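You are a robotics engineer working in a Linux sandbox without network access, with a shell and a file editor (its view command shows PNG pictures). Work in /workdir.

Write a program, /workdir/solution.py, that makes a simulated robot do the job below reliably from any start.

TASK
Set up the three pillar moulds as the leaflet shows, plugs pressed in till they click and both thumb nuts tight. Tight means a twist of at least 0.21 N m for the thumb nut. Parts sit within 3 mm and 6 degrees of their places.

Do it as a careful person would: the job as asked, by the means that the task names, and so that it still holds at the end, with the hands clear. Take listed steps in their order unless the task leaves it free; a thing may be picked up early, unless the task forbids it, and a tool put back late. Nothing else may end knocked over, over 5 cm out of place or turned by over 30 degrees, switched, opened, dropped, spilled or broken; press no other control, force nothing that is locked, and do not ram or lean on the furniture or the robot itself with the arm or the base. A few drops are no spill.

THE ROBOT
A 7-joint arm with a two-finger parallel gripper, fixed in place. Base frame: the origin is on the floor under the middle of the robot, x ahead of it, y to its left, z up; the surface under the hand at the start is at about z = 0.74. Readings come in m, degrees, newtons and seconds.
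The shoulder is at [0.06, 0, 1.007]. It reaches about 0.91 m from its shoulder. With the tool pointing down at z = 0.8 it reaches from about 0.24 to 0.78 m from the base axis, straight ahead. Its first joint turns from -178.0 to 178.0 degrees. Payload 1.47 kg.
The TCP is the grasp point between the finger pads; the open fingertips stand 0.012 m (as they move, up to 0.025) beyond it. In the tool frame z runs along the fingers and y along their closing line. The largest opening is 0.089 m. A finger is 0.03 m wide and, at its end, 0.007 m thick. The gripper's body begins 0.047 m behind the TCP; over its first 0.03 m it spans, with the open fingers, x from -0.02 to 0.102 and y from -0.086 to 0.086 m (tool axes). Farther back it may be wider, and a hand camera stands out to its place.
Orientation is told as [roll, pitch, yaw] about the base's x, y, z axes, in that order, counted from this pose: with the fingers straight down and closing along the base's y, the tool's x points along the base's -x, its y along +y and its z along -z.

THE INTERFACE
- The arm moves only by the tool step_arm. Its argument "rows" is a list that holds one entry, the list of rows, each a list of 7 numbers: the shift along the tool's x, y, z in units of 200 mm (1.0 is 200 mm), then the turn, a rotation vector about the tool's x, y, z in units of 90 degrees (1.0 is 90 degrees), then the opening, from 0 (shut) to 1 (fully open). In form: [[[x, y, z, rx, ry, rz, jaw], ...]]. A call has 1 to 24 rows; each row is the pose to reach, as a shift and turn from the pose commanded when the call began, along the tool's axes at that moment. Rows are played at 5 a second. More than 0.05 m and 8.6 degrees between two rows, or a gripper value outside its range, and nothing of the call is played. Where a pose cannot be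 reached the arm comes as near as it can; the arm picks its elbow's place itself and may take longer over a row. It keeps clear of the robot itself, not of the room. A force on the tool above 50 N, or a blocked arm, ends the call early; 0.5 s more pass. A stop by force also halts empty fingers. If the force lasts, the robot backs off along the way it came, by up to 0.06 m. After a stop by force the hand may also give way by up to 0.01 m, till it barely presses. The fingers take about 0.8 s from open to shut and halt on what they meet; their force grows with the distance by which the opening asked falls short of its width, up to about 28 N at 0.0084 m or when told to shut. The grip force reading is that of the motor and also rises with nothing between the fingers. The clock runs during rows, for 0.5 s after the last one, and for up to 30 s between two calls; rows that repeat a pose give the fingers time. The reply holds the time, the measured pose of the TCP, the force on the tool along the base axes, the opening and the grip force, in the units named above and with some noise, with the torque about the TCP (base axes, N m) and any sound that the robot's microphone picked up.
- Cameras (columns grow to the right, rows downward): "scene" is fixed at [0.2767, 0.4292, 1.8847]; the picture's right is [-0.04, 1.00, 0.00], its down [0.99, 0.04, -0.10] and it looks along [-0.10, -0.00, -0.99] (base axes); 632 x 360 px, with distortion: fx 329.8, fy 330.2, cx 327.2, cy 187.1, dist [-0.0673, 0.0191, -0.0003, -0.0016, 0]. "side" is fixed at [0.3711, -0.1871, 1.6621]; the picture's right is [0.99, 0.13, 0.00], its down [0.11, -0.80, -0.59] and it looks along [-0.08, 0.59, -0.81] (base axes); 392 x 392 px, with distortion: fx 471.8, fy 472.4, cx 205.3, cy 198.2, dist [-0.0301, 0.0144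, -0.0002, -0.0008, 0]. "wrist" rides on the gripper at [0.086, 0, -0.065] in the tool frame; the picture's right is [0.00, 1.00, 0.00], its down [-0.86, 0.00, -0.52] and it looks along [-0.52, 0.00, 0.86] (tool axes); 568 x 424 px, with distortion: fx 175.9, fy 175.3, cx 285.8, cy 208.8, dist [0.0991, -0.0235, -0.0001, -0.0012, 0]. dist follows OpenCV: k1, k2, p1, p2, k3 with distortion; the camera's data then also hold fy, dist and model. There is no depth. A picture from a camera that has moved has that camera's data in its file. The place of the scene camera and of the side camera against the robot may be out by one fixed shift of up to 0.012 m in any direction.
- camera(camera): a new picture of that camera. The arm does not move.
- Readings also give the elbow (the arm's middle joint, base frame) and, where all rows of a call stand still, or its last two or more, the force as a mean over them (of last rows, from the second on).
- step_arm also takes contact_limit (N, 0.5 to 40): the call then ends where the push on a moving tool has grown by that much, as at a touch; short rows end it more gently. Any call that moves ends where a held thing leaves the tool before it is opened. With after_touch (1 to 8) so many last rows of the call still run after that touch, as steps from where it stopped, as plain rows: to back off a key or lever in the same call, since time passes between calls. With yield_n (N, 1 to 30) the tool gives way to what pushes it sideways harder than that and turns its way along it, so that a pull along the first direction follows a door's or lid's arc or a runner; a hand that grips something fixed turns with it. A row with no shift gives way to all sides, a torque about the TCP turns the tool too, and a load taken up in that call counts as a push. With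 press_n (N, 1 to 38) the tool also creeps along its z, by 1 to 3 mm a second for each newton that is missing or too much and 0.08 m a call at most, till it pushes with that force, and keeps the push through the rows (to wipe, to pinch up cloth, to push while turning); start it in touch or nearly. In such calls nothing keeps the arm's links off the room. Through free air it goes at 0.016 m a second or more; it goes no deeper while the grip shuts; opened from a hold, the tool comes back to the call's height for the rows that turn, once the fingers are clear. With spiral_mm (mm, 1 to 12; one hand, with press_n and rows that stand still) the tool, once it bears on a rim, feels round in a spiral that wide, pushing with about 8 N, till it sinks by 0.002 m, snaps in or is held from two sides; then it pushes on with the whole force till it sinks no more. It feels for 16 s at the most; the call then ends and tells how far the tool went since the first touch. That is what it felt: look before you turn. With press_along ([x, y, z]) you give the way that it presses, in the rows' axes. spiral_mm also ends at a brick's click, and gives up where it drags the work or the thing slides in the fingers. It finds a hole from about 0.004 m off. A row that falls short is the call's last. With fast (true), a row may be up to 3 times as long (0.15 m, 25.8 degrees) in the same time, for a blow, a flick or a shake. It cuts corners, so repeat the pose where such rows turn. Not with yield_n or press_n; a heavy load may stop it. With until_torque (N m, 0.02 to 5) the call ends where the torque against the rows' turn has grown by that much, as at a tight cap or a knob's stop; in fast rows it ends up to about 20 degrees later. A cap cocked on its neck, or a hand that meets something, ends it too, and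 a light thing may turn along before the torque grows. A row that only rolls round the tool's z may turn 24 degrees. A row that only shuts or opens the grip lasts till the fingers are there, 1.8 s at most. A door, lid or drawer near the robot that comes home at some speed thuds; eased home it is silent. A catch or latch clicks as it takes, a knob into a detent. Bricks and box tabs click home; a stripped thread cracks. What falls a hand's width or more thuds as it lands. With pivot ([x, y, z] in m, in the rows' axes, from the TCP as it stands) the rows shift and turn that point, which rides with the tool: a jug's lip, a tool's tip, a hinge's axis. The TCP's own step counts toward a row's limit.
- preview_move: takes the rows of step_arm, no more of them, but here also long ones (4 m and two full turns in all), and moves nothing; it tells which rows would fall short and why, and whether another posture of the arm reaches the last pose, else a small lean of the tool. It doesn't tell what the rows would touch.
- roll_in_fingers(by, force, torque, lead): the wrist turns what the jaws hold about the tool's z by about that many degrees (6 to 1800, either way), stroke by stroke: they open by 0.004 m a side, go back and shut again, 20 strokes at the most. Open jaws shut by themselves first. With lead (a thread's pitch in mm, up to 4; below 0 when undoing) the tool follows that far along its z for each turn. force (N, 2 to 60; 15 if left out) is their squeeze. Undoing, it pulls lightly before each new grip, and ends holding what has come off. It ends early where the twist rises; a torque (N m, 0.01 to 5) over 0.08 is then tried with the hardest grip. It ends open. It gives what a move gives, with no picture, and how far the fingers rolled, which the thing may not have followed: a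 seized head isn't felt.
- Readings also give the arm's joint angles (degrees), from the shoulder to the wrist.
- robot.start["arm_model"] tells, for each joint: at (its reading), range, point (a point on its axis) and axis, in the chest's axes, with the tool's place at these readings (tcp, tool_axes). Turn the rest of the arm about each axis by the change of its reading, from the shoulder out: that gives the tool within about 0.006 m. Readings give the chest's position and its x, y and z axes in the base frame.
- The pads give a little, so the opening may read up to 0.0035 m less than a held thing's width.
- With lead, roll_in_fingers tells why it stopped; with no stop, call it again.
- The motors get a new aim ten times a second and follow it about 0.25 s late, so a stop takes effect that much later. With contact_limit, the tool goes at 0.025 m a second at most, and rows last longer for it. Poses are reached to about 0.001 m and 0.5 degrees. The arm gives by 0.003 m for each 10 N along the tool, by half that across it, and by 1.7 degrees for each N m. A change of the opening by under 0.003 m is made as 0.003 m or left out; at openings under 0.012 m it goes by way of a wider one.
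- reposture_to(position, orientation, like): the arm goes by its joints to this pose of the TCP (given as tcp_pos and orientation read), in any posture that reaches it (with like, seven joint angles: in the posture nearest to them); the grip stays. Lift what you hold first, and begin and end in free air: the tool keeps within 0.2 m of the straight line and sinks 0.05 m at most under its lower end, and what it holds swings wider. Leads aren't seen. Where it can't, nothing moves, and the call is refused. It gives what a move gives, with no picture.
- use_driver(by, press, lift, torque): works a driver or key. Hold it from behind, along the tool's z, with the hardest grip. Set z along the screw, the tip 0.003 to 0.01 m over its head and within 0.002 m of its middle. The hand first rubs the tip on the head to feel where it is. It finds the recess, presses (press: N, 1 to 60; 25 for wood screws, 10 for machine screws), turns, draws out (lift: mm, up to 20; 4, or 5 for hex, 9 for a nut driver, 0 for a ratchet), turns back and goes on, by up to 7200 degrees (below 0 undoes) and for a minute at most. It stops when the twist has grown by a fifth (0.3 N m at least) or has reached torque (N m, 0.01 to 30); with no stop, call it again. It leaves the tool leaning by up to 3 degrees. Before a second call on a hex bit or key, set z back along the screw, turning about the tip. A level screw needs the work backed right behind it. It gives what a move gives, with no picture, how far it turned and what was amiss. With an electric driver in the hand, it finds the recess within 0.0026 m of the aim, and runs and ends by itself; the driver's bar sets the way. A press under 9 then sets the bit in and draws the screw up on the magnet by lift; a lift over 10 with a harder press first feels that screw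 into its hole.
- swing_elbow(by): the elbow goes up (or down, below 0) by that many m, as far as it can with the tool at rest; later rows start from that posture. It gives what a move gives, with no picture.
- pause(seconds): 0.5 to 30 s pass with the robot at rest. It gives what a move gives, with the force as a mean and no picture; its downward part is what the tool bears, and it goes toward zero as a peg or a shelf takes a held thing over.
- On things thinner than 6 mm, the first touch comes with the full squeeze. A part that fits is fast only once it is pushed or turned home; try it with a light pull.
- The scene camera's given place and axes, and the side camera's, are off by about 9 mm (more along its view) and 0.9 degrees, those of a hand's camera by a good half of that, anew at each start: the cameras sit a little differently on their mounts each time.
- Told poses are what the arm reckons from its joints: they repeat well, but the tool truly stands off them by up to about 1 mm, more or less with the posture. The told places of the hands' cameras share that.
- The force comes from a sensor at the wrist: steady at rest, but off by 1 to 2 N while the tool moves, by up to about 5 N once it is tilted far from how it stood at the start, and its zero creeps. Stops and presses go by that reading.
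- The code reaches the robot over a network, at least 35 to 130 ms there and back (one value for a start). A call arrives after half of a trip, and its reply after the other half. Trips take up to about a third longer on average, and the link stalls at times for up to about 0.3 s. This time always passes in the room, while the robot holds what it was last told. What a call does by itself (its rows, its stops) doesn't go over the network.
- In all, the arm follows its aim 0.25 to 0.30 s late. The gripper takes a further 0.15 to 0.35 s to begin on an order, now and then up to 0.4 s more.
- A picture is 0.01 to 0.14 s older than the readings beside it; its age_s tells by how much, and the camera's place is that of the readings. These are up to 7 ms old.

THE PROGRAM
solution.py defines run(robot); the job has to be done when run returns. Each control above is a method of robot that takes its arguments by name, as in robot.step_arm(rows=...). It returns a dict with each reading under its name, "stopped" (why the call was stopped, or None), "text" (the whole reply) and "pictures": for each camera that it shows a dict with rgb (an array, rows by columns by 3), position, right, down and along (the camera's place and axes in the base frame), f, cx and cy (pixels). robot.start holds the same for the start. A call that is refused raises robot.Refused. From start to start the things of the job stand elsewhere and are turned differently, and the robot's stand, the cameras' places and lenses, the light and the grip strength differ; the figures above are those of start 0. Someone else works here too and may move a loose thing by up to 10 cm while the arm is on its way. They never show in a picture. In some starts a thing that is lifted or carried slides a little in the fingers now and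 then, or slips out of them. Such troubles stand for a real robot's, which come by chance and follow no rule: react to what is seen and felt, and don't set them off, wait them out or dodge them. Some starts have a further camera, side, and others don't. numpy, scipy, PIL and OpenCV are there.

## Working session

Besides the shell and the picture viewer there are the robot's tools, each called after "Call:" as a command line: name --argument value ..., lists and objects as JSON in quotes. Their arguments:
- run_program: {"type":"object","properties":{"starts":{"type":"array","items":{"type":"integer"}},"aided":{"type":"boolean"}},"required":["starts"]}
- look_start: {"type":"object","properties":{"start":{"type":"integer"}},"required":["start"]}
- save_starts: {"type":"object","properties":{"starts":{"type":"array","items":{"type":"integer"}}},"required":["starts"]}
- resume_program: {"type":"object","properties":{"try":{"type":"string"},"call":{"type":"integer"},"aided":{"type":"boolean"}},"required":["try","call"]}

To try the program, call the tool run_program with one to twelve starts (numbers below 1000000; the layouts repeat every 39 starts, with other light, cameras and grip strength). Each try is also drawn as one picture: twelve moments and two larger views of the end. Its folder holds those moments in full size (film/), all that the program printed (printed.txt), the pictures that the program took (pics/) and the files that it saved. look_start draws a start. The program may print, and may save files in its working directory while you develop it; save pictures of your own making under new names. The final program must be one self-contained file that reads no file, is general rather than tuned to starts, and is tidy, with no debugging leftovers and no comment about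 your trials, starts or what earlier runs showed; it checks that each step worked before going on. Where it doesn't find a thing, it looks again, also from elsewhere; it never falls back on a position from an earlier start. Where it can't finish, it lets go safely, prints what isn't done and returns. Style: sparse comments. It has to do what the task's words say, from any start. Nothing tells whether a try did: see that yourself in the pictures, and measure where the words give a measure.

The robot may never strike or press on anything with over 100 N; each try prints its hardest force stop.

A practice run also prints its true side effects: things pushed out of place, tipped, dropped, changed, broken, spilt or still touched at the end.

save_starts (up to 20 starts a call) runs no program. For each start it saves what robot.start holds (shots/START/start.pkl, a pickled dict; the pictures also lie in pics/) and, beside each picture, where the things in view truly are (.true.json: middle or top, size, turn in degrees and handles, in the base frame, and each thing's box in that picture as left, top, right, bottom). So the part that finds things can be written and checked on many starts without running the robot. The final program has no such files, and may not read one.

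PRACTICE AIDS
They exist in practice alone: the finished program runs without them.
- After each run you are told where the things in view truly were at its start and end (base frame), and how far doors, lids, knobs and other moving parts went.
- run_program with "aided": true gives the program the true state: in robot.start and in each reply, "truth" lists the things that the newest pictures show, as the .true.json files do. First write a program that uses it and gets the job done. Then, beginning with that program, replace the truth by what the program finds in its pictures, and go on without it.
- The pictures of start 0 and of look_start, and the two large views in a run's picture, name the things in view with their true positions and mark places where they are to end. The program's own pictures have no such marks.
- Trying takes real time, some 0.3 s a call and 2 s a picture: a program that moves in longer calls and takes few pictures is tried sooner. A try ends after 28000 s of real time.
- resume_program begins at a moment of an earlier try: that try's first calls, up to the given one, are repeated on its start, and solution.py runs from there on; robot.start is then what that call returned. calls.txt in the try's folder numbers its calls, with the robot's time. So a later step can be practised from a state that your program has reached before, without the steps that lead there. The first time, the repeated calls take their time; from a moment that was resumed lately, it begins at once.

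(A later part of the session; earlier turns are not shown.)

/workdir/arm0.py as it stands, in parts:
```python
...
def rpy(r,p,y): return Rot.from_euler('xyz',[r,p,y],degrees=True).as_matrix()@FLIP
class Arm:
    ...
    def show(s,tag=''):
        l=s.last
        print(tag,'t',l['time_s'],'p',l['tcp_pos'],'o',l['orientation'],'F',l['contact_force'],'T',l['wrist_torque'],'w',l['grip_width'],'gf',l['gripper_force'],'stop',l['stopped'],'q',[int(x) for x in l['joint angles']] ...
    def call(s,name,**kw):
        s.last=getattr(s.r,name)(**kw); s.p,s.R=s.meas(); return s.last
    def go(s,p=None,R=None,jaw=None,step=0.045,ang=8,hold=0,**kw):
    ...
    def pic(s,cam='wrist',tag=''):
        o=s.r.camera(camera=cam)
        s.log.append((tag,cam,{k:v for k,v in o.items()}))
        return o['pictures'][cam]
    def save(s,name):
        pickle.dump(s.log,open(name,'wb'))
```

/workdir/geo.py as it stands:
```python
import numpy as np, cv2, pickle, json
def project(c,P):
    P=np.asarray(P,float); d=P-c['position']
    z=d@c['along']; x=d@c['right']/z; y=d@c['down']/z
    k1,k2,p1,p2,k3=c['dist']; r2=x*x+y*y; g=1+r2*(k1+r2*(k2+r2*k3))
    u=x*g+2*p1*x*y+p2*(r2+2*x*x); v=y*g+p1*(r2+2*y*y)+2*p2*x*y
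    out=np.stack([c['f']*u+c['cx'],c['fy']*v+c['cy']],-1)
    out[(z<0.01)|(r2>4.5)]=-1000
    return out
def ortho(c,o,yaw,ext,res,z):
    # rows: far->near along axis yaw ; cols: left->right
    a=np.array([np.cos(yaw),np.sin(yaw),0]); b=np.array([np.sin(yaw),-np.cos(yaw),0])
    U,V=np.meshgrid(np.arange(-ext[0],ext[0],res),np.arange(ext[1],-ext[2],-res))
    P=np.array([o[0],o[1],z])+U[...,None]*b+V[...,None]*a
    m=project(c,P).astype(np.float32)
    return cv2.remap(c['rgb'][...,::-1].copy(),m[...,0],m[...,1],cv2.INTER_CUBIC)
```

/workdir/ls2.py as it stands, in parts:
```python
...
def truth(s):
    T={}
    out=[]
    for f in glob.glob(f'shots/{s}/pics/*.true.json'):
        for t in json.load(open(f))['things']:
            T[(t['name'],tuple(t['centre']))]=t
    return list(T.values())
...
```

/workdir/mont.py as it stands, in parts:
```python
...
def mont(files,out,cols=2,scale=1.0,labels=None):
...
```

View /workdir/v/a2.png

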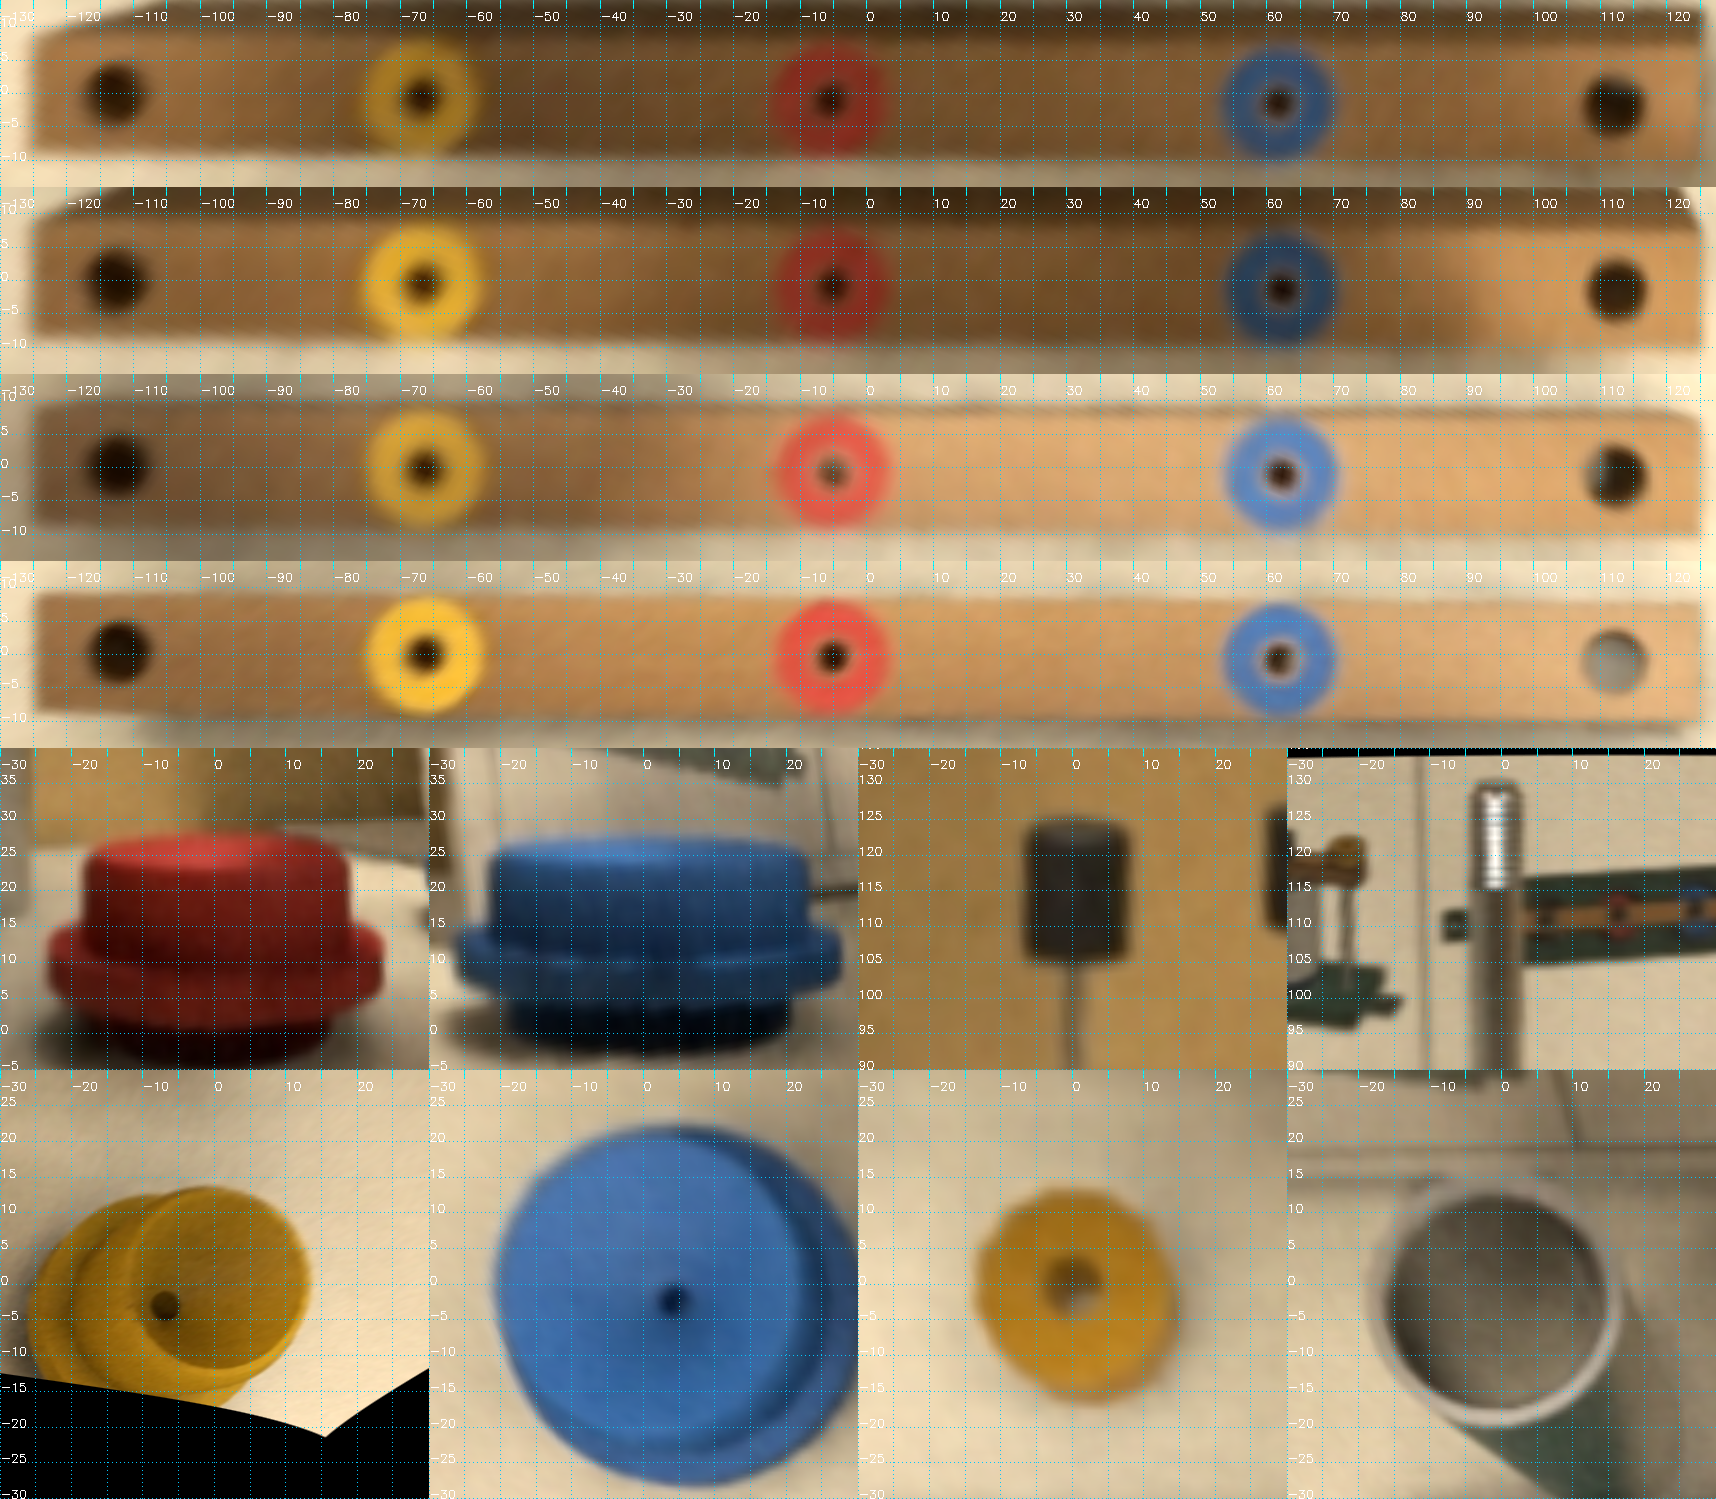

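```bash
cd /workdir; python3 - <<'E'
from geo import *; from ls2 import truth
B=pickle.load(open('bases.pkl','rb'))
from collections import defaultdict
D=defaultdict(list); gaps=[]
for s in range(39):
    if s==22: continue
    o,yaw=B[s]; yaw=np.round(yaw/(np.pi/4))*np.pi/4
    a=np.array([np.cos(yaw),np.sin(yaw)]); b=np.array([np.sin(yaw),-np.cos(yaw)])
    T=[t for t in truth(s) if t['name'].split()[-1] in ('tube','plug','nut','bar','pin')]
    for t in T:
        p=np.array(t['centre'][:2])-o; D[t['name'].split()[-1]].append((int(p@a*1e3),int(p@b*1e3),s))
    R=[t for t in T if t['name'].split()[-1] in ('tube','plug','nut')]
    for i,t in enumerate(R):
        for u in R[:i]: gaps.append((int(1e3*(np.hypot(*(np.array(t['centre'][:2])-u['centre'][:2]))-t['size'][0]/2-u['size'][0]/2)),s,t['name'].split()[-1],u['name'].split()[-1]))
for k,v in D.items():
    print(k,len(v),'far',sorted(v)[-8:],'near',sorted(v)[:2],'u',min(x[1] for x in v),max(x[1] for x in v))
print(sorted(gaps)[:12])
E
cat > exp4.py <<'E'
def tip(w): return 0.059098+np.sqrt(0.055**2-(w/2-0.009)**2)+0.061-0.15
J=lambda w: w/0.0888
def pick(a,xy,ztip,w,yaw,zup=0.91):
    a.go([a.p[0],a.p[1],zup]); a.go([xy[0],xy[1],zup],rpy(0,0,yaw),jaw=J(w+0.016))
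    a.go([xy[0],xy[1],ztip+tip(w)],hold=1,step=0.03); a.show('at'); a.pic(tag='pre')
    a.go(jaw=0,hold=3); a.show('grip'); a.go([xy[0],xy[1],zup],step=0.03); a.show('up'); a.pic(tag='held')
def run(robot):
    a=Arm(robot)
    a.go([0.36,0.1,1.0],rpy(0,0,-45))
    bx,by=0.3846,0.05
    for xy,w,yaw,s,y2,ex in (((0.405,0.354),0.037,-60,-0.005,-30,0),((0.432,0.264),0.045,-60,0.062,-50,0.0015),((0.316,0.344),0.029,-45,-0.066,-130,0.003)):
        pick(a,xy,0.7545,w,yaw)
        a.go([bx,by-s,0.91],rpy(0,0,y2)); a.go([bx+ex,by-s,0.7545+tip(w)+0.024],hold=2,step=0.03); a.show('over'); a.pic(tag='over')
        a.go(a.p-[0,0,0.016],step=0.002,contact_limit=4); a.show('touch')
        a.go(hold=2,press_n=30,spiral_mm=4); a.show('press'); a.pic(tag='pressed')
        a.call('pause',seconds=0.5); a.show('pause')
        a.go(jaw=J(w+0.012),hold=1); a.show('open')
        a.go([a.p[0],a.p[1],0.91],step=0.03); a.pic(tag='after')
    a.save('exp.pkl')
E
cat arm0.py exp4.py > solution.py
```

```text
tube 114 far [(150, -373, 1), (151, -379, 20), (151, -261, 24), (153, -396, 38), (154, -253, 27), (158, -335, 14), (159, -439, 21), (178, -257, 30)] near [(-94, 88, 32), (-93, -139, 19)] u -455 121
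pin 114 far [(68, 270, 0), (70, 150, 2), (70, 310, 0), (73, 343, 36), (83, 267, 31), (85, 318, 25), (86, 238, 25), (86, 277, 25)] near [(-57, 339, 30), (-53, 299, 30)] u 150 369
bar 38 far [(-37, 350, 10), (-19, 260, 0), (-14, 427, 32), (-11, 466, 30), (-9, 291, 2), (8, 312, 4), (36, 473, 16), (77, 453, 38)] near [(-112, 413, 8), (-87, 478, 6)] u 83 478
plug 114 far [(132, -362, 21), (135, -276, 26), (136, -269, 37), (144, -272, 25), (159, -208, 13), (166, -287, 1), (167, -285, 4), (181, -361, 35)] near [(-108, -109, 14), (-97, 97, 34)] u -484 97
nut 76 far [(146, 299, 36), (148, 302, 5), (149, 426, 9), (155, 251, 11), (163, 251, 23), (167, 263, 0), (177, 300, 4), (185, 264, 35)] near [(-105, 172, 19), (-97, 243, 10)] u 21 490
[(24, 4, 'plug', 'tube'), (25, 13, 'plug', 'tube'), (25, 25, 'nut', 'nut'), (26, 28, 'plug', 'plug'), (27, 7, 'nut', 'nut'), (28, 0, 'plug', 'tube'), (30, 0, 'plug', 'plug'), (32, 8, 'plug', 'tube'), (32, 29, 'plug', 'tube'), (33, 5, 'plug', 'tube'), (34, 14, 'plug', 'tube'), (34, 32, 'tube', 'tube')]
```

Call:
run_program --starts '[9]' --aided true

```text
start 9: the program ran to its end; ended at 76 s after 52 calls; force stops 0; side effects: none; picture: runs/007_start9/film.png
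truly, at the start (base frame, m): slim mould tube middle [0.439, 0.131, 0.78], turned 58.0 degrees; wick pin middle [0.417, -0.206, 0.806], turned 96.0 degrees; medium mould tube middle [0.42, 0.461, 0.78], turned 111.0 degrees; wick pin middle [0.421, -0.246, 0.806], turned 96.0 degrees; wide mould tube middle [0.504, 0.383, 0.78], turned -176.0 degrees; wick pin middle [0.425, -0.285, 0.806], turned 96.0 degrees; wick bar middle [0.313, -0.146, 0.747], turned 101.0 degrees; mould plug middle [0.316, 0.344, 0.752], turned 145.0 degrees; mould plug middle [0.405, 0.354, 0.752], turned 112.0 degrees; mould plug middle [0.432, 0.264, 0.752], turned -51.0 degrees; thumb nut middle [0.455, 0.02, 0.747], turned 71.0 degrees; thumb nut middle [0.532, -0.385, 0.747], turned 98.0 degrees; mould leaflet middle [0.547, 0.034, 0.89], turned -89.0 degrees
truly, at the end (base frame, m): slim mould tube middle [0.439, 0.131, 0.78], turned 58.0 degrees; wick pin middle [0.417, -0.206, 0.806], turned 96.0 degrees; medium mould tube middle [0.42, 0.461, 0.78], turned 111.0 degrees; wick pin middle [0.421, -0.246, 0.806], turned 96.0 degrees; wide mould tube middle [0.504, 0.383, 0.78], turned -176.0 degrees; wick pin middle [0.425, -0.285, 0.806], turned 96.0 degrees; wick bar middle [0.313, -0.146, 0.747], turned 101.0 degrees; mould plug middle [0.385, 0.116, 0.765], turned 62.0 degrees; mould plug middle [0.385, 0.055, 0.765], turned 140.0 degrees; mould plug middle [0.385, -0.012, 0.765], turned -39.0 degrees; thumb nut middle [0.455, 0.02, 0.747], turned 71.0 degrees; thumb nut middle [0.532, -0.385, 0.747], turned 98.0 degrees; mould leaflet middle [0.547, 0.034, 0.89], turned -89.0 degrees; pin block middle [0.422, -0.245, 0.76], turned -84.0 degrees
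red one'}
pause t 46.9 p [0.3846, -0.0118, 0.7887] o [-0.2, 0.2, -50.2] F [-3.4, -1.7, 3.3] T [0.44, -0.34, -0.11] w 0.0439 gf 28.0 stop None q [67, -16, -74, 156, -31, 32, -108] {'mean force': [-0.3, 0.28, 0.5]}
open t 48.7 p [0.3846, -0.0118, 0.7887] o [-0.2, 0.2, -50.2] F [0.0, 0.2, -0.4] T [-0.03, -0.01, 0.0] w 0.0571 gf 0.0 stop None q [67, -17, -74, 156, -31, 32, -108] {'mean force': [-0.28, 0.16, -0.01]}
at t 56.8 p [0.3162, 0.344, 0.779] o [0.0, 0.2, -44.9] F [0.0, 0.3, -0.3] T [-0.04, -0.01, 0.0] w 0.0451 gf 0.0 stop None q [81, 13, -27, 137, 12, 31, -91] 
grip t 58.9 p [0.3162, 0.3439, 0.779] o [0.0, 0.2, -44.9] F [0.0, 0.3, -0.3] T [-0.04, -0.01, -0.01] w 0.0283 gf 28.1 stop None q [81, 13, -27, 137, 12, 31, -91] {'mean force': [-0.03, 0.24, -0.27]}
up t 60.4 p [0.3162, 0.3432, 0.9105] o [0.0, 0.2, -44.9] F [0.2, 0.5, -0.3] T [-0.08, 0.03, -0.01] w 0.0283 gf 28.4 stop None q [81, -4, -28, 131, -2, 52, -80] 
over t 65.1 p [0.3876, 0.1164, 0.803] o [-0.2, 0.0, -129.7] F [-0.1, 0.5, -0.4] T [-0.07, -0.01, -0.01] w 0.0283 gf 27.7 stop None q [58, -5, -40, 153, -7, 31, -25] {'mean force': [0.26, 0.6, -0.9]}
touch t 66.5 p [0.3881, 0.1165, 0.7989] o [-0.2, 0.0, -129.7] F [0.2, 0.3, 0.0] T [-0.05, 0.04, 0.0] w 0.0283 gf 27.7 stop stopped in row 4: the force on the tool changed by as much as was asked; the commanded pose now lies on the row's line, as far along as the tool got q [59, -4, -40, 153, -6, 30, -26] {'stopped in row 4': "the force on the tool changed by as much as was asked; the commanded pose now lies on the row's line, as far along as the tool got"}
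press t 71.6 p [0.3845, 0.1162, 0.79] o [0.0, -0.3, -130.5] F [-0.4, 0.3, 1.6] T [-0.11, -0.02, -0.01] w 0.0281 gf 27.7 stop stopped in row 3: it sank and bears again, or is held from two sides; the commanded pose is now the measured one q [58, -3, -39, 154, -4, 28, -26] {'mean force': [-1.34, -0.97, 8.47], 'the tool went since the first touch': [-0.0037, -0.0003, -0.0093], 'heard': 'snap', 'stopped in row 3': 'it sank and bears again, or is held from two sides; the commanded pose is now the measured one'}
pause t 72.7 p [0.3845, 0.1162, 0.79] o [0.0, -0.3, -130.5] F [-0.1, 0.7, 0.0] T [-0.06, -0.01, -0.03] w 0.0281 gf 27.7 stop None q [58, -3, -39, 154, -4, 28, -26] {'mean force': [-0.04, 0.62, 0.2]}
open t 74.3 p [0.3845, 0.1162, 0.79] o [0.0, -0.4, -130.5] F [0.0, 0.3, -0.1] T [-0.05, 0.0, -0.01] w 0.0413 gf 0.0 stop None q [58, -3, -39, 154, -4, 28, -26] {'mean force': [-0.02, 0.48, -0.08]}
```

```bash
cd /workdir; cat > pr.sh <<'E'
#!/bin/bash
# print a run's log, shortened
sed -e "s/; the commanded pose[^'\"]*\(row's line, as far along as the tool got\|measured one\)//g" -e "s/[{,] \?'stopped in row [0-9]*': [^}]*//" -e "s/stop None //" -e 's/stopped in row//' -e 's/the force on the tool changed by as much as was asked/TOUCH/' -e "s/ q \[[^]]*\]//" $1/printed.txt | cut -c1-${2:-330}
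E
chmod +x pr.sh; ./pr.sh runs/007_start9 | grep -E "^(touch|press|pause|grip)"; python3 - <<'E'
from geo import *; from mont import mont
L=pickle.load(open('runs/007_start9/exp.pkl','rb'))
g=[o['pictures'][c]['rgb'][100:400,130:440,::-1] for t,c,o in L]
mont(g[:15],'v/a2.png',5,1.2)
E
```

```text
grip t 10.2 p [0.4052, 0.3538, 0.779] o [-0.1, -0.1, -59.9] F [-0.1, -0.1, 0.3] T [-0.02, -0.03, -0.01] w 0.0364 gf 28.2 {'mean force': [-0.21, 0.04, 0.11]}
touch t 17.8 p [0.3846, 0.0549, 0.7925] o [0.1, 0.0, -30.2] F [-0.3, 0.1, 1.1] T [0.0, 0.02, 0.0] w 0.0364 gf 27.7 stop  8: TOUCH }
press t 25.4 p [0.3838, 0.0551, 0.7896] o [0.1, -2.0, -29.0] F [0.5, 0.2, 0.6] T [-0.03, 0.02, 0.05] w 0.0364 gf 27.9 stop  3: it sank and bears again, or is held from two sides {'mean force': [-1.51, -0.99, 9.09], 'the tool went since the first touch': [-0.0011, 0.0003, -0.0028], 'heard': 'snap'}
pause t 26.6 p [0.3839, 0.0551, 0.7896] o [0.0, -2.0, -29.1] F [0.2, 0.7, -0.2] T [-0.05, -0.02, 0.04] w 0.0364 gf 28.1 {'mean force': [-0.22, -0.4, 0.15]}
grip t 35.8 p [0.4321, 0.2641, 0.7772] o [-0.1, -0.2, -60.0] F [-0.2, 0.2, -0.1] T [-0.04, -0.06, -0.01] w 0.0444 gf 27.9 {'mean force': [-0.3, 0.14, 0.01]}
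touch t 43.1 p [0.3864, -0.0112, 0.7967] o [-0.1, 0.0, -50.0] F [-0.1, 0.3, -0.3] T [-0.04, 0.0, 0.0] w 0.0444 gf 27.2 stop  5: TOUCH }
press t 45.7 p [0.3847, -0.0119, 0.7887] o [-0.2, 0.2, -50.3] F [-1.4, -1.1, 0.4] T [0.13, -0.15, -0.11] w 0.0439 gf 27.5 stop  3: it sank and bears again, or is held from two sides {'mean force': [-4.26, 0.15, 10.88], 'the tool went since the first touch': [-0.0015, -0.0005, -0.0078], 'heard': 'snap'}
pause t 46.9 p [0.3846, -0.0118, 0.7887] o [-0.2, 0.2, -50.2] F [-3.4, -1.7, 3.3] T [0.44, -0.34, -0.11] w 0.0439 gf 28.0 {'mean force': [-0.3, 0.28, 0.5]}
grip t 58.9 p [0.3162, 0.3439, 0.779] o [0.0, 0.2, -44.9] F [0.0, 0.3, -0.3] T [-0.04, -0.01, -0.01] w 0.0283 gf 28.1 {'mean force': [-0.03, 0.24, -0.27]}
touch t 66.5 p [0.3881, 0.1165, 0.7989] o [-0.2, 0.0, -129.7] F [0.2, 0.3, 0.0] T [-0.05, 0.04, 0.0] w 0.0283 gf 27.7 stop  4: TOUCH }
press t 71.6 p [0.3845, 0.1162, 0.79] o [0.0, -0.3, -130.5] F [-0.4, 0.3, 1.6] T [-0.11, -0.02, -0.01] w 0.0281 gf 27.7 stop  3: it sank and bears again, or is held from two sides {'mean force': [-1.34, -0.97, 8.47], 'the tool went since the first touch': [-0.0037, -0.0003, -0.0093], 'heard': 'snap'}
pause t 72.7 p [0.3845, 0.1162, 0.79] o [0.0, -0.3, -130.5] F [-0.1, 0.7, 0.0] T [-0.06, -0.01, -0.03] w 0.0281 gf 27.7 {'mean force': [-0.04, 0.62, 0.2]}
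```

View /workdir/v/a2.png

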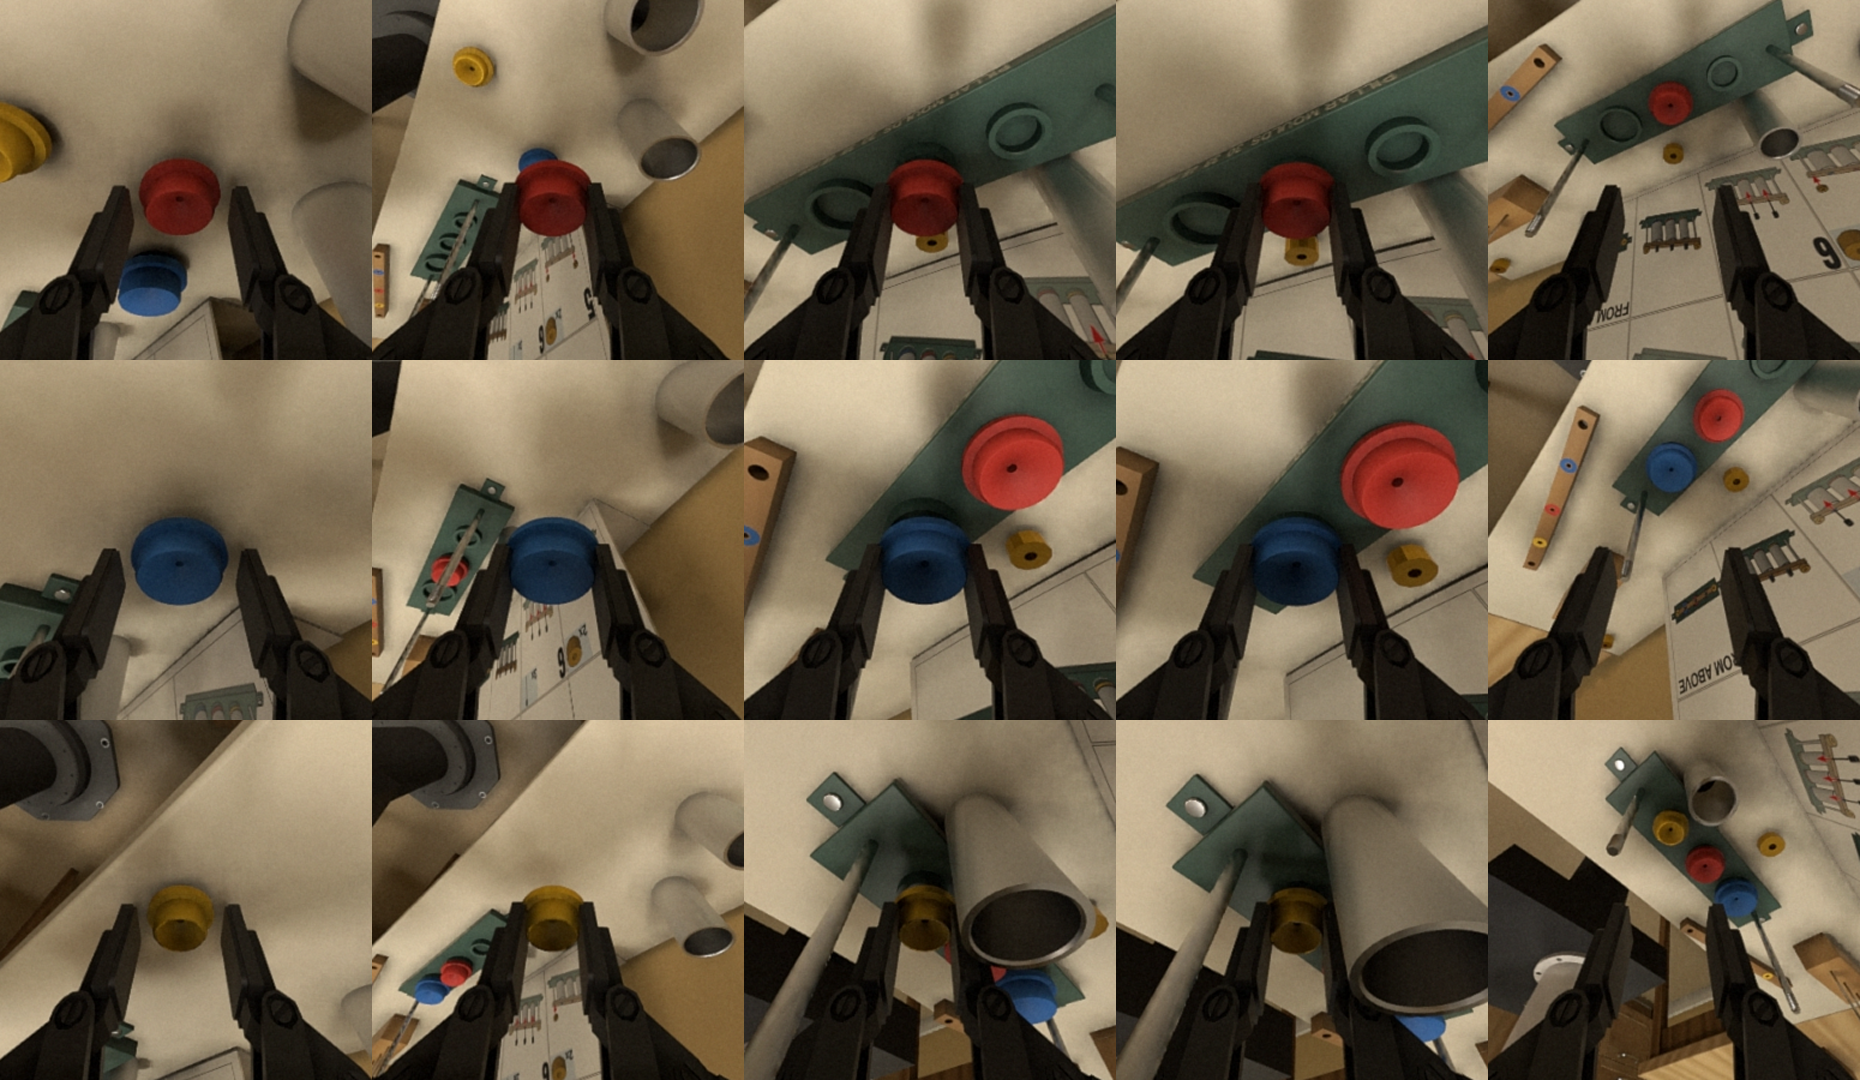

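```bash
cd /workdir; cat > exp5.py <<'E'
def tip(w): return 0.059098+np.sqrt(0.055**2-(w/2-0.009)**2)+0.061-0.15
J=lambda w: w/0.0888
def pick(a,xy,ztip,w,yaw,zup=0.91):
    a.go([a.p[0],a.p[1],zup]); a.go([xy[0],xy[1],zup],rpy(0,0,yaw),jaw=J(w+0.016))
    a.go([xy[0],xy[1],ztip+tip(w)],hold=1,step=0.03); a.show('at')
    a.go(jaw=0,hold=3); a.show('grip'); a.go([xy[0],xy[1],zup],step=0.03); a.show('up')
def run(robot):
    a=Arm(robot)
    a.go([0.36,0.116,0.96],rpy(0,0,-45))
    bx,by=0.3846,0.05
    for xy,w,yaw,s,y2,ex in (((0.439,0.131),0.036,0,-0.066,-90,0),((0.42,0.461),0.044,-30,-0.005,-90,0.0015),((0.504,0.383),0.052,-10,0.062,-90,0.003)):
        pick(a,xy,0.79,w,yaw,0.96)
        a.go([bx,by-s,0.96],rpy(0,0,y2)); a.go([bx+ex,by-s,0.79+tip(w)+0.042],hold=2,step=0.03); a.show('over'); a.pic(tag='over')
        a.go(a.p-[0,0,0.022],step=0.002,contact_limit=4); a.show('touch')
        a.go(hold=2,press_n=15,spiral_mm=4); a.show('press'); a.pic(tag='pressed')
        a.go(jaw=J(w+0.012),hold=1); a.show('open')
        a.go([a.p[0],a.p[1],0.91],step=0.03); a.pic(tag='after')
    a.go([0.313,-0.146,0.92],rpy(0,0,-79))
    pick(a,(0.3133,-0.1462),0.743,0.018,-79.3,0.92); a.pic(tag='held')
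    a.go([0.35,0.0,0.92]); a.go(R=rpy(0,0,-180)); a.go([bx,by,0.92],rpy(0,0,90.08)); a.go([bx,by,0.9],hold=2); a.show('over'); a.pic(tag='over'); a.pic('side')
    a.go(a.p-[0,0,0.032],step=0.002,contact_limit=3); a.show('touch'); a.pic(tag='touch')
    a.go(hold=2,press_n=10,spiral_mm=3); a.show('press'); a.pic(tag='pressed')
    a.go(jaw=J(0.03),hold=1); a.show('open')
    a.go([a.p[0],a.p[1],0.93],step=0.03); a.pic(tag='after')
    a.save('exp.pkl')
E
cat arm0.py exp5.py > solution.py
```

```text
(no output)
```

Call:
resume_program --try "runs/007_start9" --call 51 --aided true

```text
start 9: the program ran to its end; ended at 200 s after 63 calls; force stops 0; side effects: none; picture: runs/008_start9/film.png
truly, at the start (base frame, m): slim mould tube middle [0.439, 0.131, 0.78], turned 58.0 degrees; wick pin middle [0.417, -0.206, 0.806], turned 96.0 degrees; medium mould tube middle [0.42, 0.461, 0.78], turned 111.0 degrees; wick pin middle [0.421, -0.246, 0.806], turned 96.0 degrees; wide mould tube middle [0.504, 0.383, 0.78], turned -176.0 degrees; wick pin middle [0.425, -0.285, 0.806], turned 96.0 degrees; wick bar middle [0.313, -0.146, 0.747], turned 101.0 degrees; mould plug middle [0.316, 0.344, 0.752], turned 145.0 degrees; mould plug middle [0.405, 0.354, 0.752], turned 112.0 degrees; mould plug middle [0.432, 0.264, 0.752], turned -51.0 degrees; thumb nut middle [0.455, 0.02, 0.747], turned 71.0 degrees; thumb nut middle [0.532, -0.385, 0.747], turned 98.0 degrees; mould leaflet middle [0.547, 0.034, 0.89], turned -89.0 degrees
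truly, at the end (base frame, m): slim mould tube middle [0.385, 0.116, 0.805], turned -32.0 degrees; wick pin middle [0.417, -0.206, 0.806], turned 96.0 degrees; medium mould tube middle [0.385, 0.056, 0.805], turned 53.0 degrees; wick pin middle [0.421, -0.246, 0.806], turned 96.0 degrees; wide mould tube middle [0.385, -0.011, 0.805], turned 102.0 degrees; wick pin middle [0.425, -0.285, 0.806], turned 96.0 degrees; wick bar middle [0.384, 0.049, 0.852], turned -90.0 degrees; mould plug middle [0.385, 0.116, 0.765], turned 62.0 degrees; mould plug middle [0.385, 0.055, 0.765], turned 141.0 degrees; mould plug middle [0.385, -0.012, 0.765], turned -40.0 degrees; thumb nut middle [0.455, 0.02, 0.747], turned 71.0 degrees; thumb nut middle [0.532, -0.385, 0.747], turned 98.0 degrees; mould leaflet middle [0.547, 0.034, 0.89], turned -89.0 degrees; pin block middle [0.422, -0.245, 0.76], turned -84.0 degrees
4, 1.1] T [-0.07, -0.01, 0.01] w 0.0508 gf 27.2 stop stopped in row 3: it sank and bears again, or is held from two sides; the commanded pose is now the measured one q [52, -24, -56, 154, -31, 44, -68] {'mean force': [-1.55, -0.34, 6.21], 'the tool went since the first touch': [-0.0037, 0.0004, -0.0137], 'stopped in row 3': 'it sank and bears again, or is held from two sides; the commanded pose is now the measured one'}
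open t 165.5 p [0.3849, -0.011, 0.8355] o [-0.3, -0.7, -89.7] F [-0.2, 0.4, -0.1] T [-0.06, -0.03, 0.0] w 0.0643 gf 0.1 stop None q [52, -24, -56, 154, -31, 44, -68] {'mean force': [-0.29, 0.41, -0.16]}
at t 173.9 p [0.3129, -0.1466, 0.7681] o [0.2, 0.1, -79.3] F [-0.2, 0.0, -0.2] T [0.0, -0.04, -0.01] w 0.0336 gf 0.1 stop None q [44, -38, -86, 159, -63, 43, -86] 
grip t 175.9 p [0.3129, -0.1466, 0.7681] o [0.2, 0.1, -79.3] F [-0.7, 0.0, 0.5] T [0.15, 0.0, 0.05] w 0.018 gf 27.8 stop None q [44, -38, -86, 159, -63, 43, -86] {'mean force': [-0.3, -0.02, -0.05]}
up t 177.7 p [0.313, -0.1467, 0.9203] o [0.2, 0.1, -79.3] F [0.3, 0.2, -0.7] T [-0.05, 0.03, -0.01] w 0.018 gf 27.7 stop None q [29, -55, -51, 151, -41, 74, -94] 
over t 186.6 p [0.3849, 0.049, 0.8999] o [0.0, -0.3, 89.9] F [-0.4, 0.2, -0.7] T [-0.04, -0.07, -0.01] w 0.018 gf 27.3 stop None q [10, -22, -2, 150, 0, 51, 99] {'mean force': [-0.15, 0.03, -0.98]}
touch t 188.2 p [0.3851, 0.0499, 0.8958] o [0.0, -0.1, 90.0] F [-0.4, 0.1, -0.8] T [-0.01, -0.06, -0.01] w 0.018 gf 27.1 stop stopped in row 4: the force on the tool changed by as much as was asked; the commanded pose now lies on the row's line, as far along as the tool got q [10, -22, -2, 151, 0, 50, 99] {'stopped in row 4': "the force on the tool changed by as much as was asked; the commanded pose now lies on the row's line, as far along as the tool got"}
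press t 197.6 p [0.3834, 0.0496, 0.8726] o [-0.6, -0.5, 90.0] F [1.0, 0.3, -0.1] T [0.05, 0.01, 0.01] w 0.018 gf 28.0 stop stopped in row 3: it sank and bears again, or is held from two sides; the commanded pose is now the measured one q [10, -20, -1, 154, 0, 45, 98] {'mean force': [-1.13, 1.16, 5.98], 'the tool went since the first touch': [-0.0018, -0.0003, -0.0002], 'stopped in row 3': 'it sank and bears again, or is held from two sides; the commanded pose is now the measured one'}
open t 199.3 p [0.3834, 0.0496, 0.8726] o [-0.6, -0.5, 90.0] F [0.1, 0.1, -0.3] T [-0.01, 0.01, -0.01] w 0.0304 gf 0.0 stop None q [10, -20, -1, 154, 0, 45, 98] {'mean force': [0.35, 0.05, -0.23]}
```

```bash
cd /workdir; ./pr.sh runs/008_start9 | grep -E "^(touch|press|pause|grip)"; tail -3 runs/008_start9/calls.txt; python3 - <<'E'
from geo import *; from mont import mont
L=pickle.load(open('runs/008_start9/exp.pkl','rb'))
g=[o['pictures'][c]['rgb'][:,130:440,::-1] for t,c,o in L if c=='wrist']
mont([g[i] for i in (0,1,3,6,8,9,10,11,12,13)],'v/a2.png',5,1.1)
E
```

```text
grip t 84.9 p [0.4392, 0.1316, 0.8143] o [0.0, 0.1, 0.0] F [0.0, 0.0, -0.5] T [0.02, -0.01, -0.01] w 0.0355 gf 27.1 {'mean force': [0.01, -0.01, -0.46]}
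touch t 94.2 p [0.3844, 0.1166, 0.8393] o [0.1, 0.0, -89.8] F [0.2, -0.3, -0.1] T [-0.08, -0.04, 0.0] w 0.0352 gf 27.7 stop  11: TOUCH }
press t 111.2 p [0.3825, 0.1138, 0.8392] o [1.6, 1.3, -88.2] F [7.9, -0.1, 6.0] T [-0.12, -0.4, -0.04] w 0.0352 gf 27.7 {'mean force': [-0.22, 0.24, 7.09], 'the tool went since the first touch': [-0.0025, -0.0026, -0.0003]}
grip_width: 0.0475
gripper_force: 0.1
grip t 121.4 p [0.4214, 0.4608, 0.8125] o [-0.1, 0.0, -30.1] F [-0.3, 0.0, -0.1] T [0.0, -0.06, -0.01] w 0.0437 gf 27.5 {'mean force': [-0.29, -0.04, -0.15]}
touch t 129.7 p [0.386, 0.0546, 0.8464] o [-0.2, -0.2, -89.9] F [-0.9, 0.1, -0.5] T [-0.1, 0.06, -0.01] w 0.0437 gf 27.7 stop  7: TOUCH }
press t 140.8 p [0.3826, 0.0537, 0.8369] o [1.7, 0.8, -91.5] F [0.4, -0.5, 0.3] T [-0.04, 0.08, 0.0] w 0.0437 gf 27.1 stop  3: it sank and bears again, or is held from two sides {'mean force': [-0.9, -1.05, 6.5], 'the tool went since the first touch': [-0.0029, -0.0007, -0.0008]}
grip t 151.4 p [0.5044, 0.3827, 0.8121] o [0.2, -0.1, -9.9] F [-0.4, 0.3, -0.1] T [-0.02, -0.04, -0.01] w 0.0512 gf 27.8 {'mean force': [-0.4, 0.27, -0.05]}
touch t 159.3 p [0.3885, -0.0118, 0.8494] o [0.2, -0.1, -90.0] F [-0.3, 0.3, 0.1] T [-0.05, -0.02, -0.01] w 0.0512 gf 27.4 stop  5: TOUCH }
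press t 163.8 p [0.3849, -0.011, 0.8355] o [-0.3, -0.7, -89.7] F [-0.9, 0.4, 1.1] T [-0.07, -0.01, 0.01] w 0.0508 gf 27.2 stop  3: it sank and bears again, or is held from two sides {'mean force': [-1.55, -0.34, 6.21], 'the tool went since the first touch': [-0.0037, 0.0004, -0.0137]}
grip t 175.9 p [0.3129, -0.1466, 0.7681] o [0.2, 0.1, -79.3] F [-0.7, 0.0, 0.5] T [0.15, 0.0, 0.05] w 0.018 gf 27.8 {'mean force': [-0.3, -0.02, -0.05]}
touch t 188.2 p [0.3851, 0.0499, 0.8958] o [0.0, -0.1, 90.0] F [-0.4, 0.1, -0.8] T [-0.01, -0.06, -0.01] w 0.018 gf 27.1 stop  4: TOUCH }
press t 197.6 p [0.3834, 0.0496, 0.8726] o [-0.6, -0.5, 90.0] F [1.0, 0.3, -0.1] T [0.05, 0.01, 0.01] w 0.018 gf 28.0 stop  3: it sank and bears again, or is held from two sides {'mean force': [-1.13, 1.16, 5.98], 'the tool went since the first touch': [-0.0018, -0.0003, -0.0002]}
112 199.3 s step_arm
113 200.2 s step_arm
114 200.3 s camera
```

View /workdir/v/a2.png

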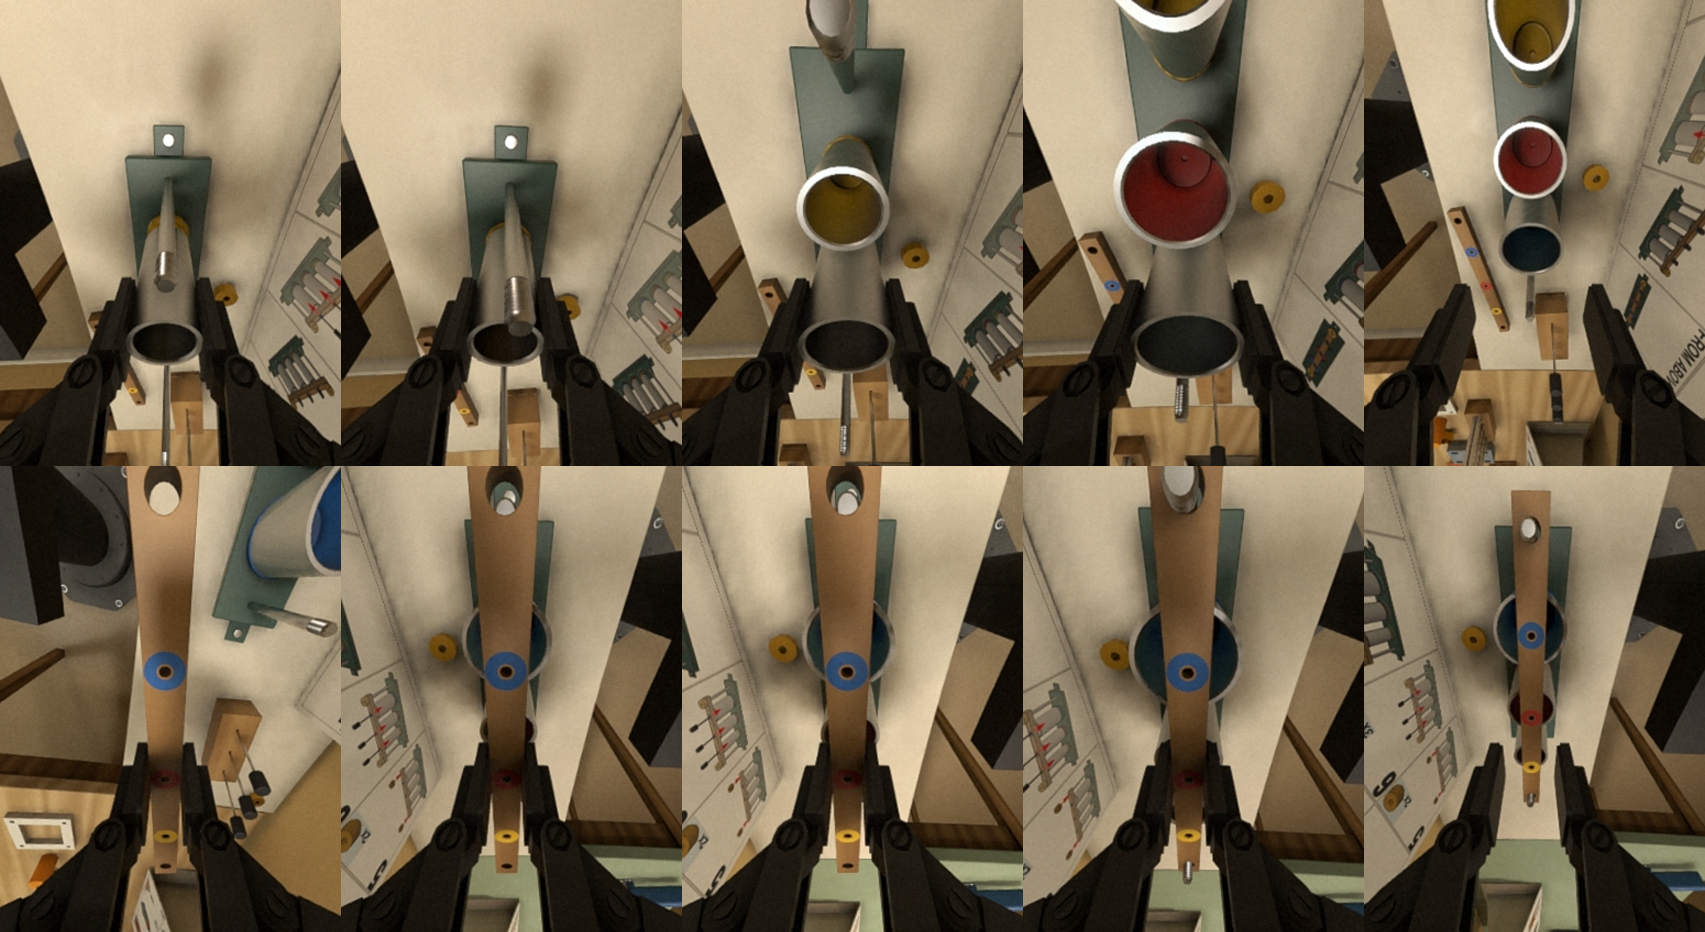

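```bash
cd /workdir; cat > exp6.py <<'E'
def tip(w): return 0.059098+np.sqrt(0.055**2-(w/2-0.009)**2)+0.061-0.15
J=lambda w: w/0.0888
def pick(a,xy,ztip,w,yaw,zup=0.91):
    a.go([a.p[0],a.p[1],zup]); a.go([xy[0],xy[1],zup],rpy(0,0,yaw),jaw=J(w+0.016))
    a.go([xy[0],xy[1],ztip+tip(w)],hold=1,step=0.03); a.show('at')
    a.go(jaw=0,hold=3); a.show('grip'); a.go([xy[0],xy[1],zup],step=0.03); a.show('up')
def run(robot):
    a=Arm(robot)
    a.go([0.34,0.05,0.96]); a.go(R=rpy(0,0,-170)); a.go(R=rpy(0,0,-30))
    bx,by=0.3846,0.05
    for xy,yaw,s,y2,ex in (((0.455,0.02),0,-0.112,-90,0),((0.532,-0.385),-40,0.112,-90,0.002)):
        w=0.028
        if yaw==0:
            a.go([0.455,0.02,0.93],rpy(0,0,0),jaw=J(0.04)); a.go([0.455,0.02,0.80],hold=1); a.pic(tag='pre'); 
            a.go([0.455,0.02,0.743+tip(w)],step=0.005,contact_limit=4); a.show('at'); a.go(jaw=0,hold=3); a.show('grip'); a.go([0.455,0.02,0.93])
        else: pick(a,xy,0.743,w,yaw,0.93)
        a.go([bx,by-s,0.93],rpy(0,0,y2)); a.go([bx+ex,by-s,0.90],hold=2,step=0.03); a.show('over'); a.pic(tag='over')
        a.go(a.p-[0,0,0.012],step=0.002,contact_limit=3); a.show('touch'); a.pic(tag='touch')
        if ex: a.go(hold=2,press_n=8,spiral_mm=3); a.show('press'); a.pic(tag='pressed')
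        for k in range(4):
            a.call('roll_in_fingers',by=1800,force=15,torque=0.3,lead=1.25); a.show('roll'); print(a.last['text']); a.pic(tag='roll')
            if 'twist' in a.last['text'] or 'torque:' in a.last['text'].replace('wrist_torque',''): break
        a.jaw=J(0.04)
        a.go([a.p[0],a.p[1],0.93],step=0.03); a.pic(tag='after')
    a.save('exp.pkl')
E
cat arm0.py exp6.py > solution.py
```

```text
(no output)
```

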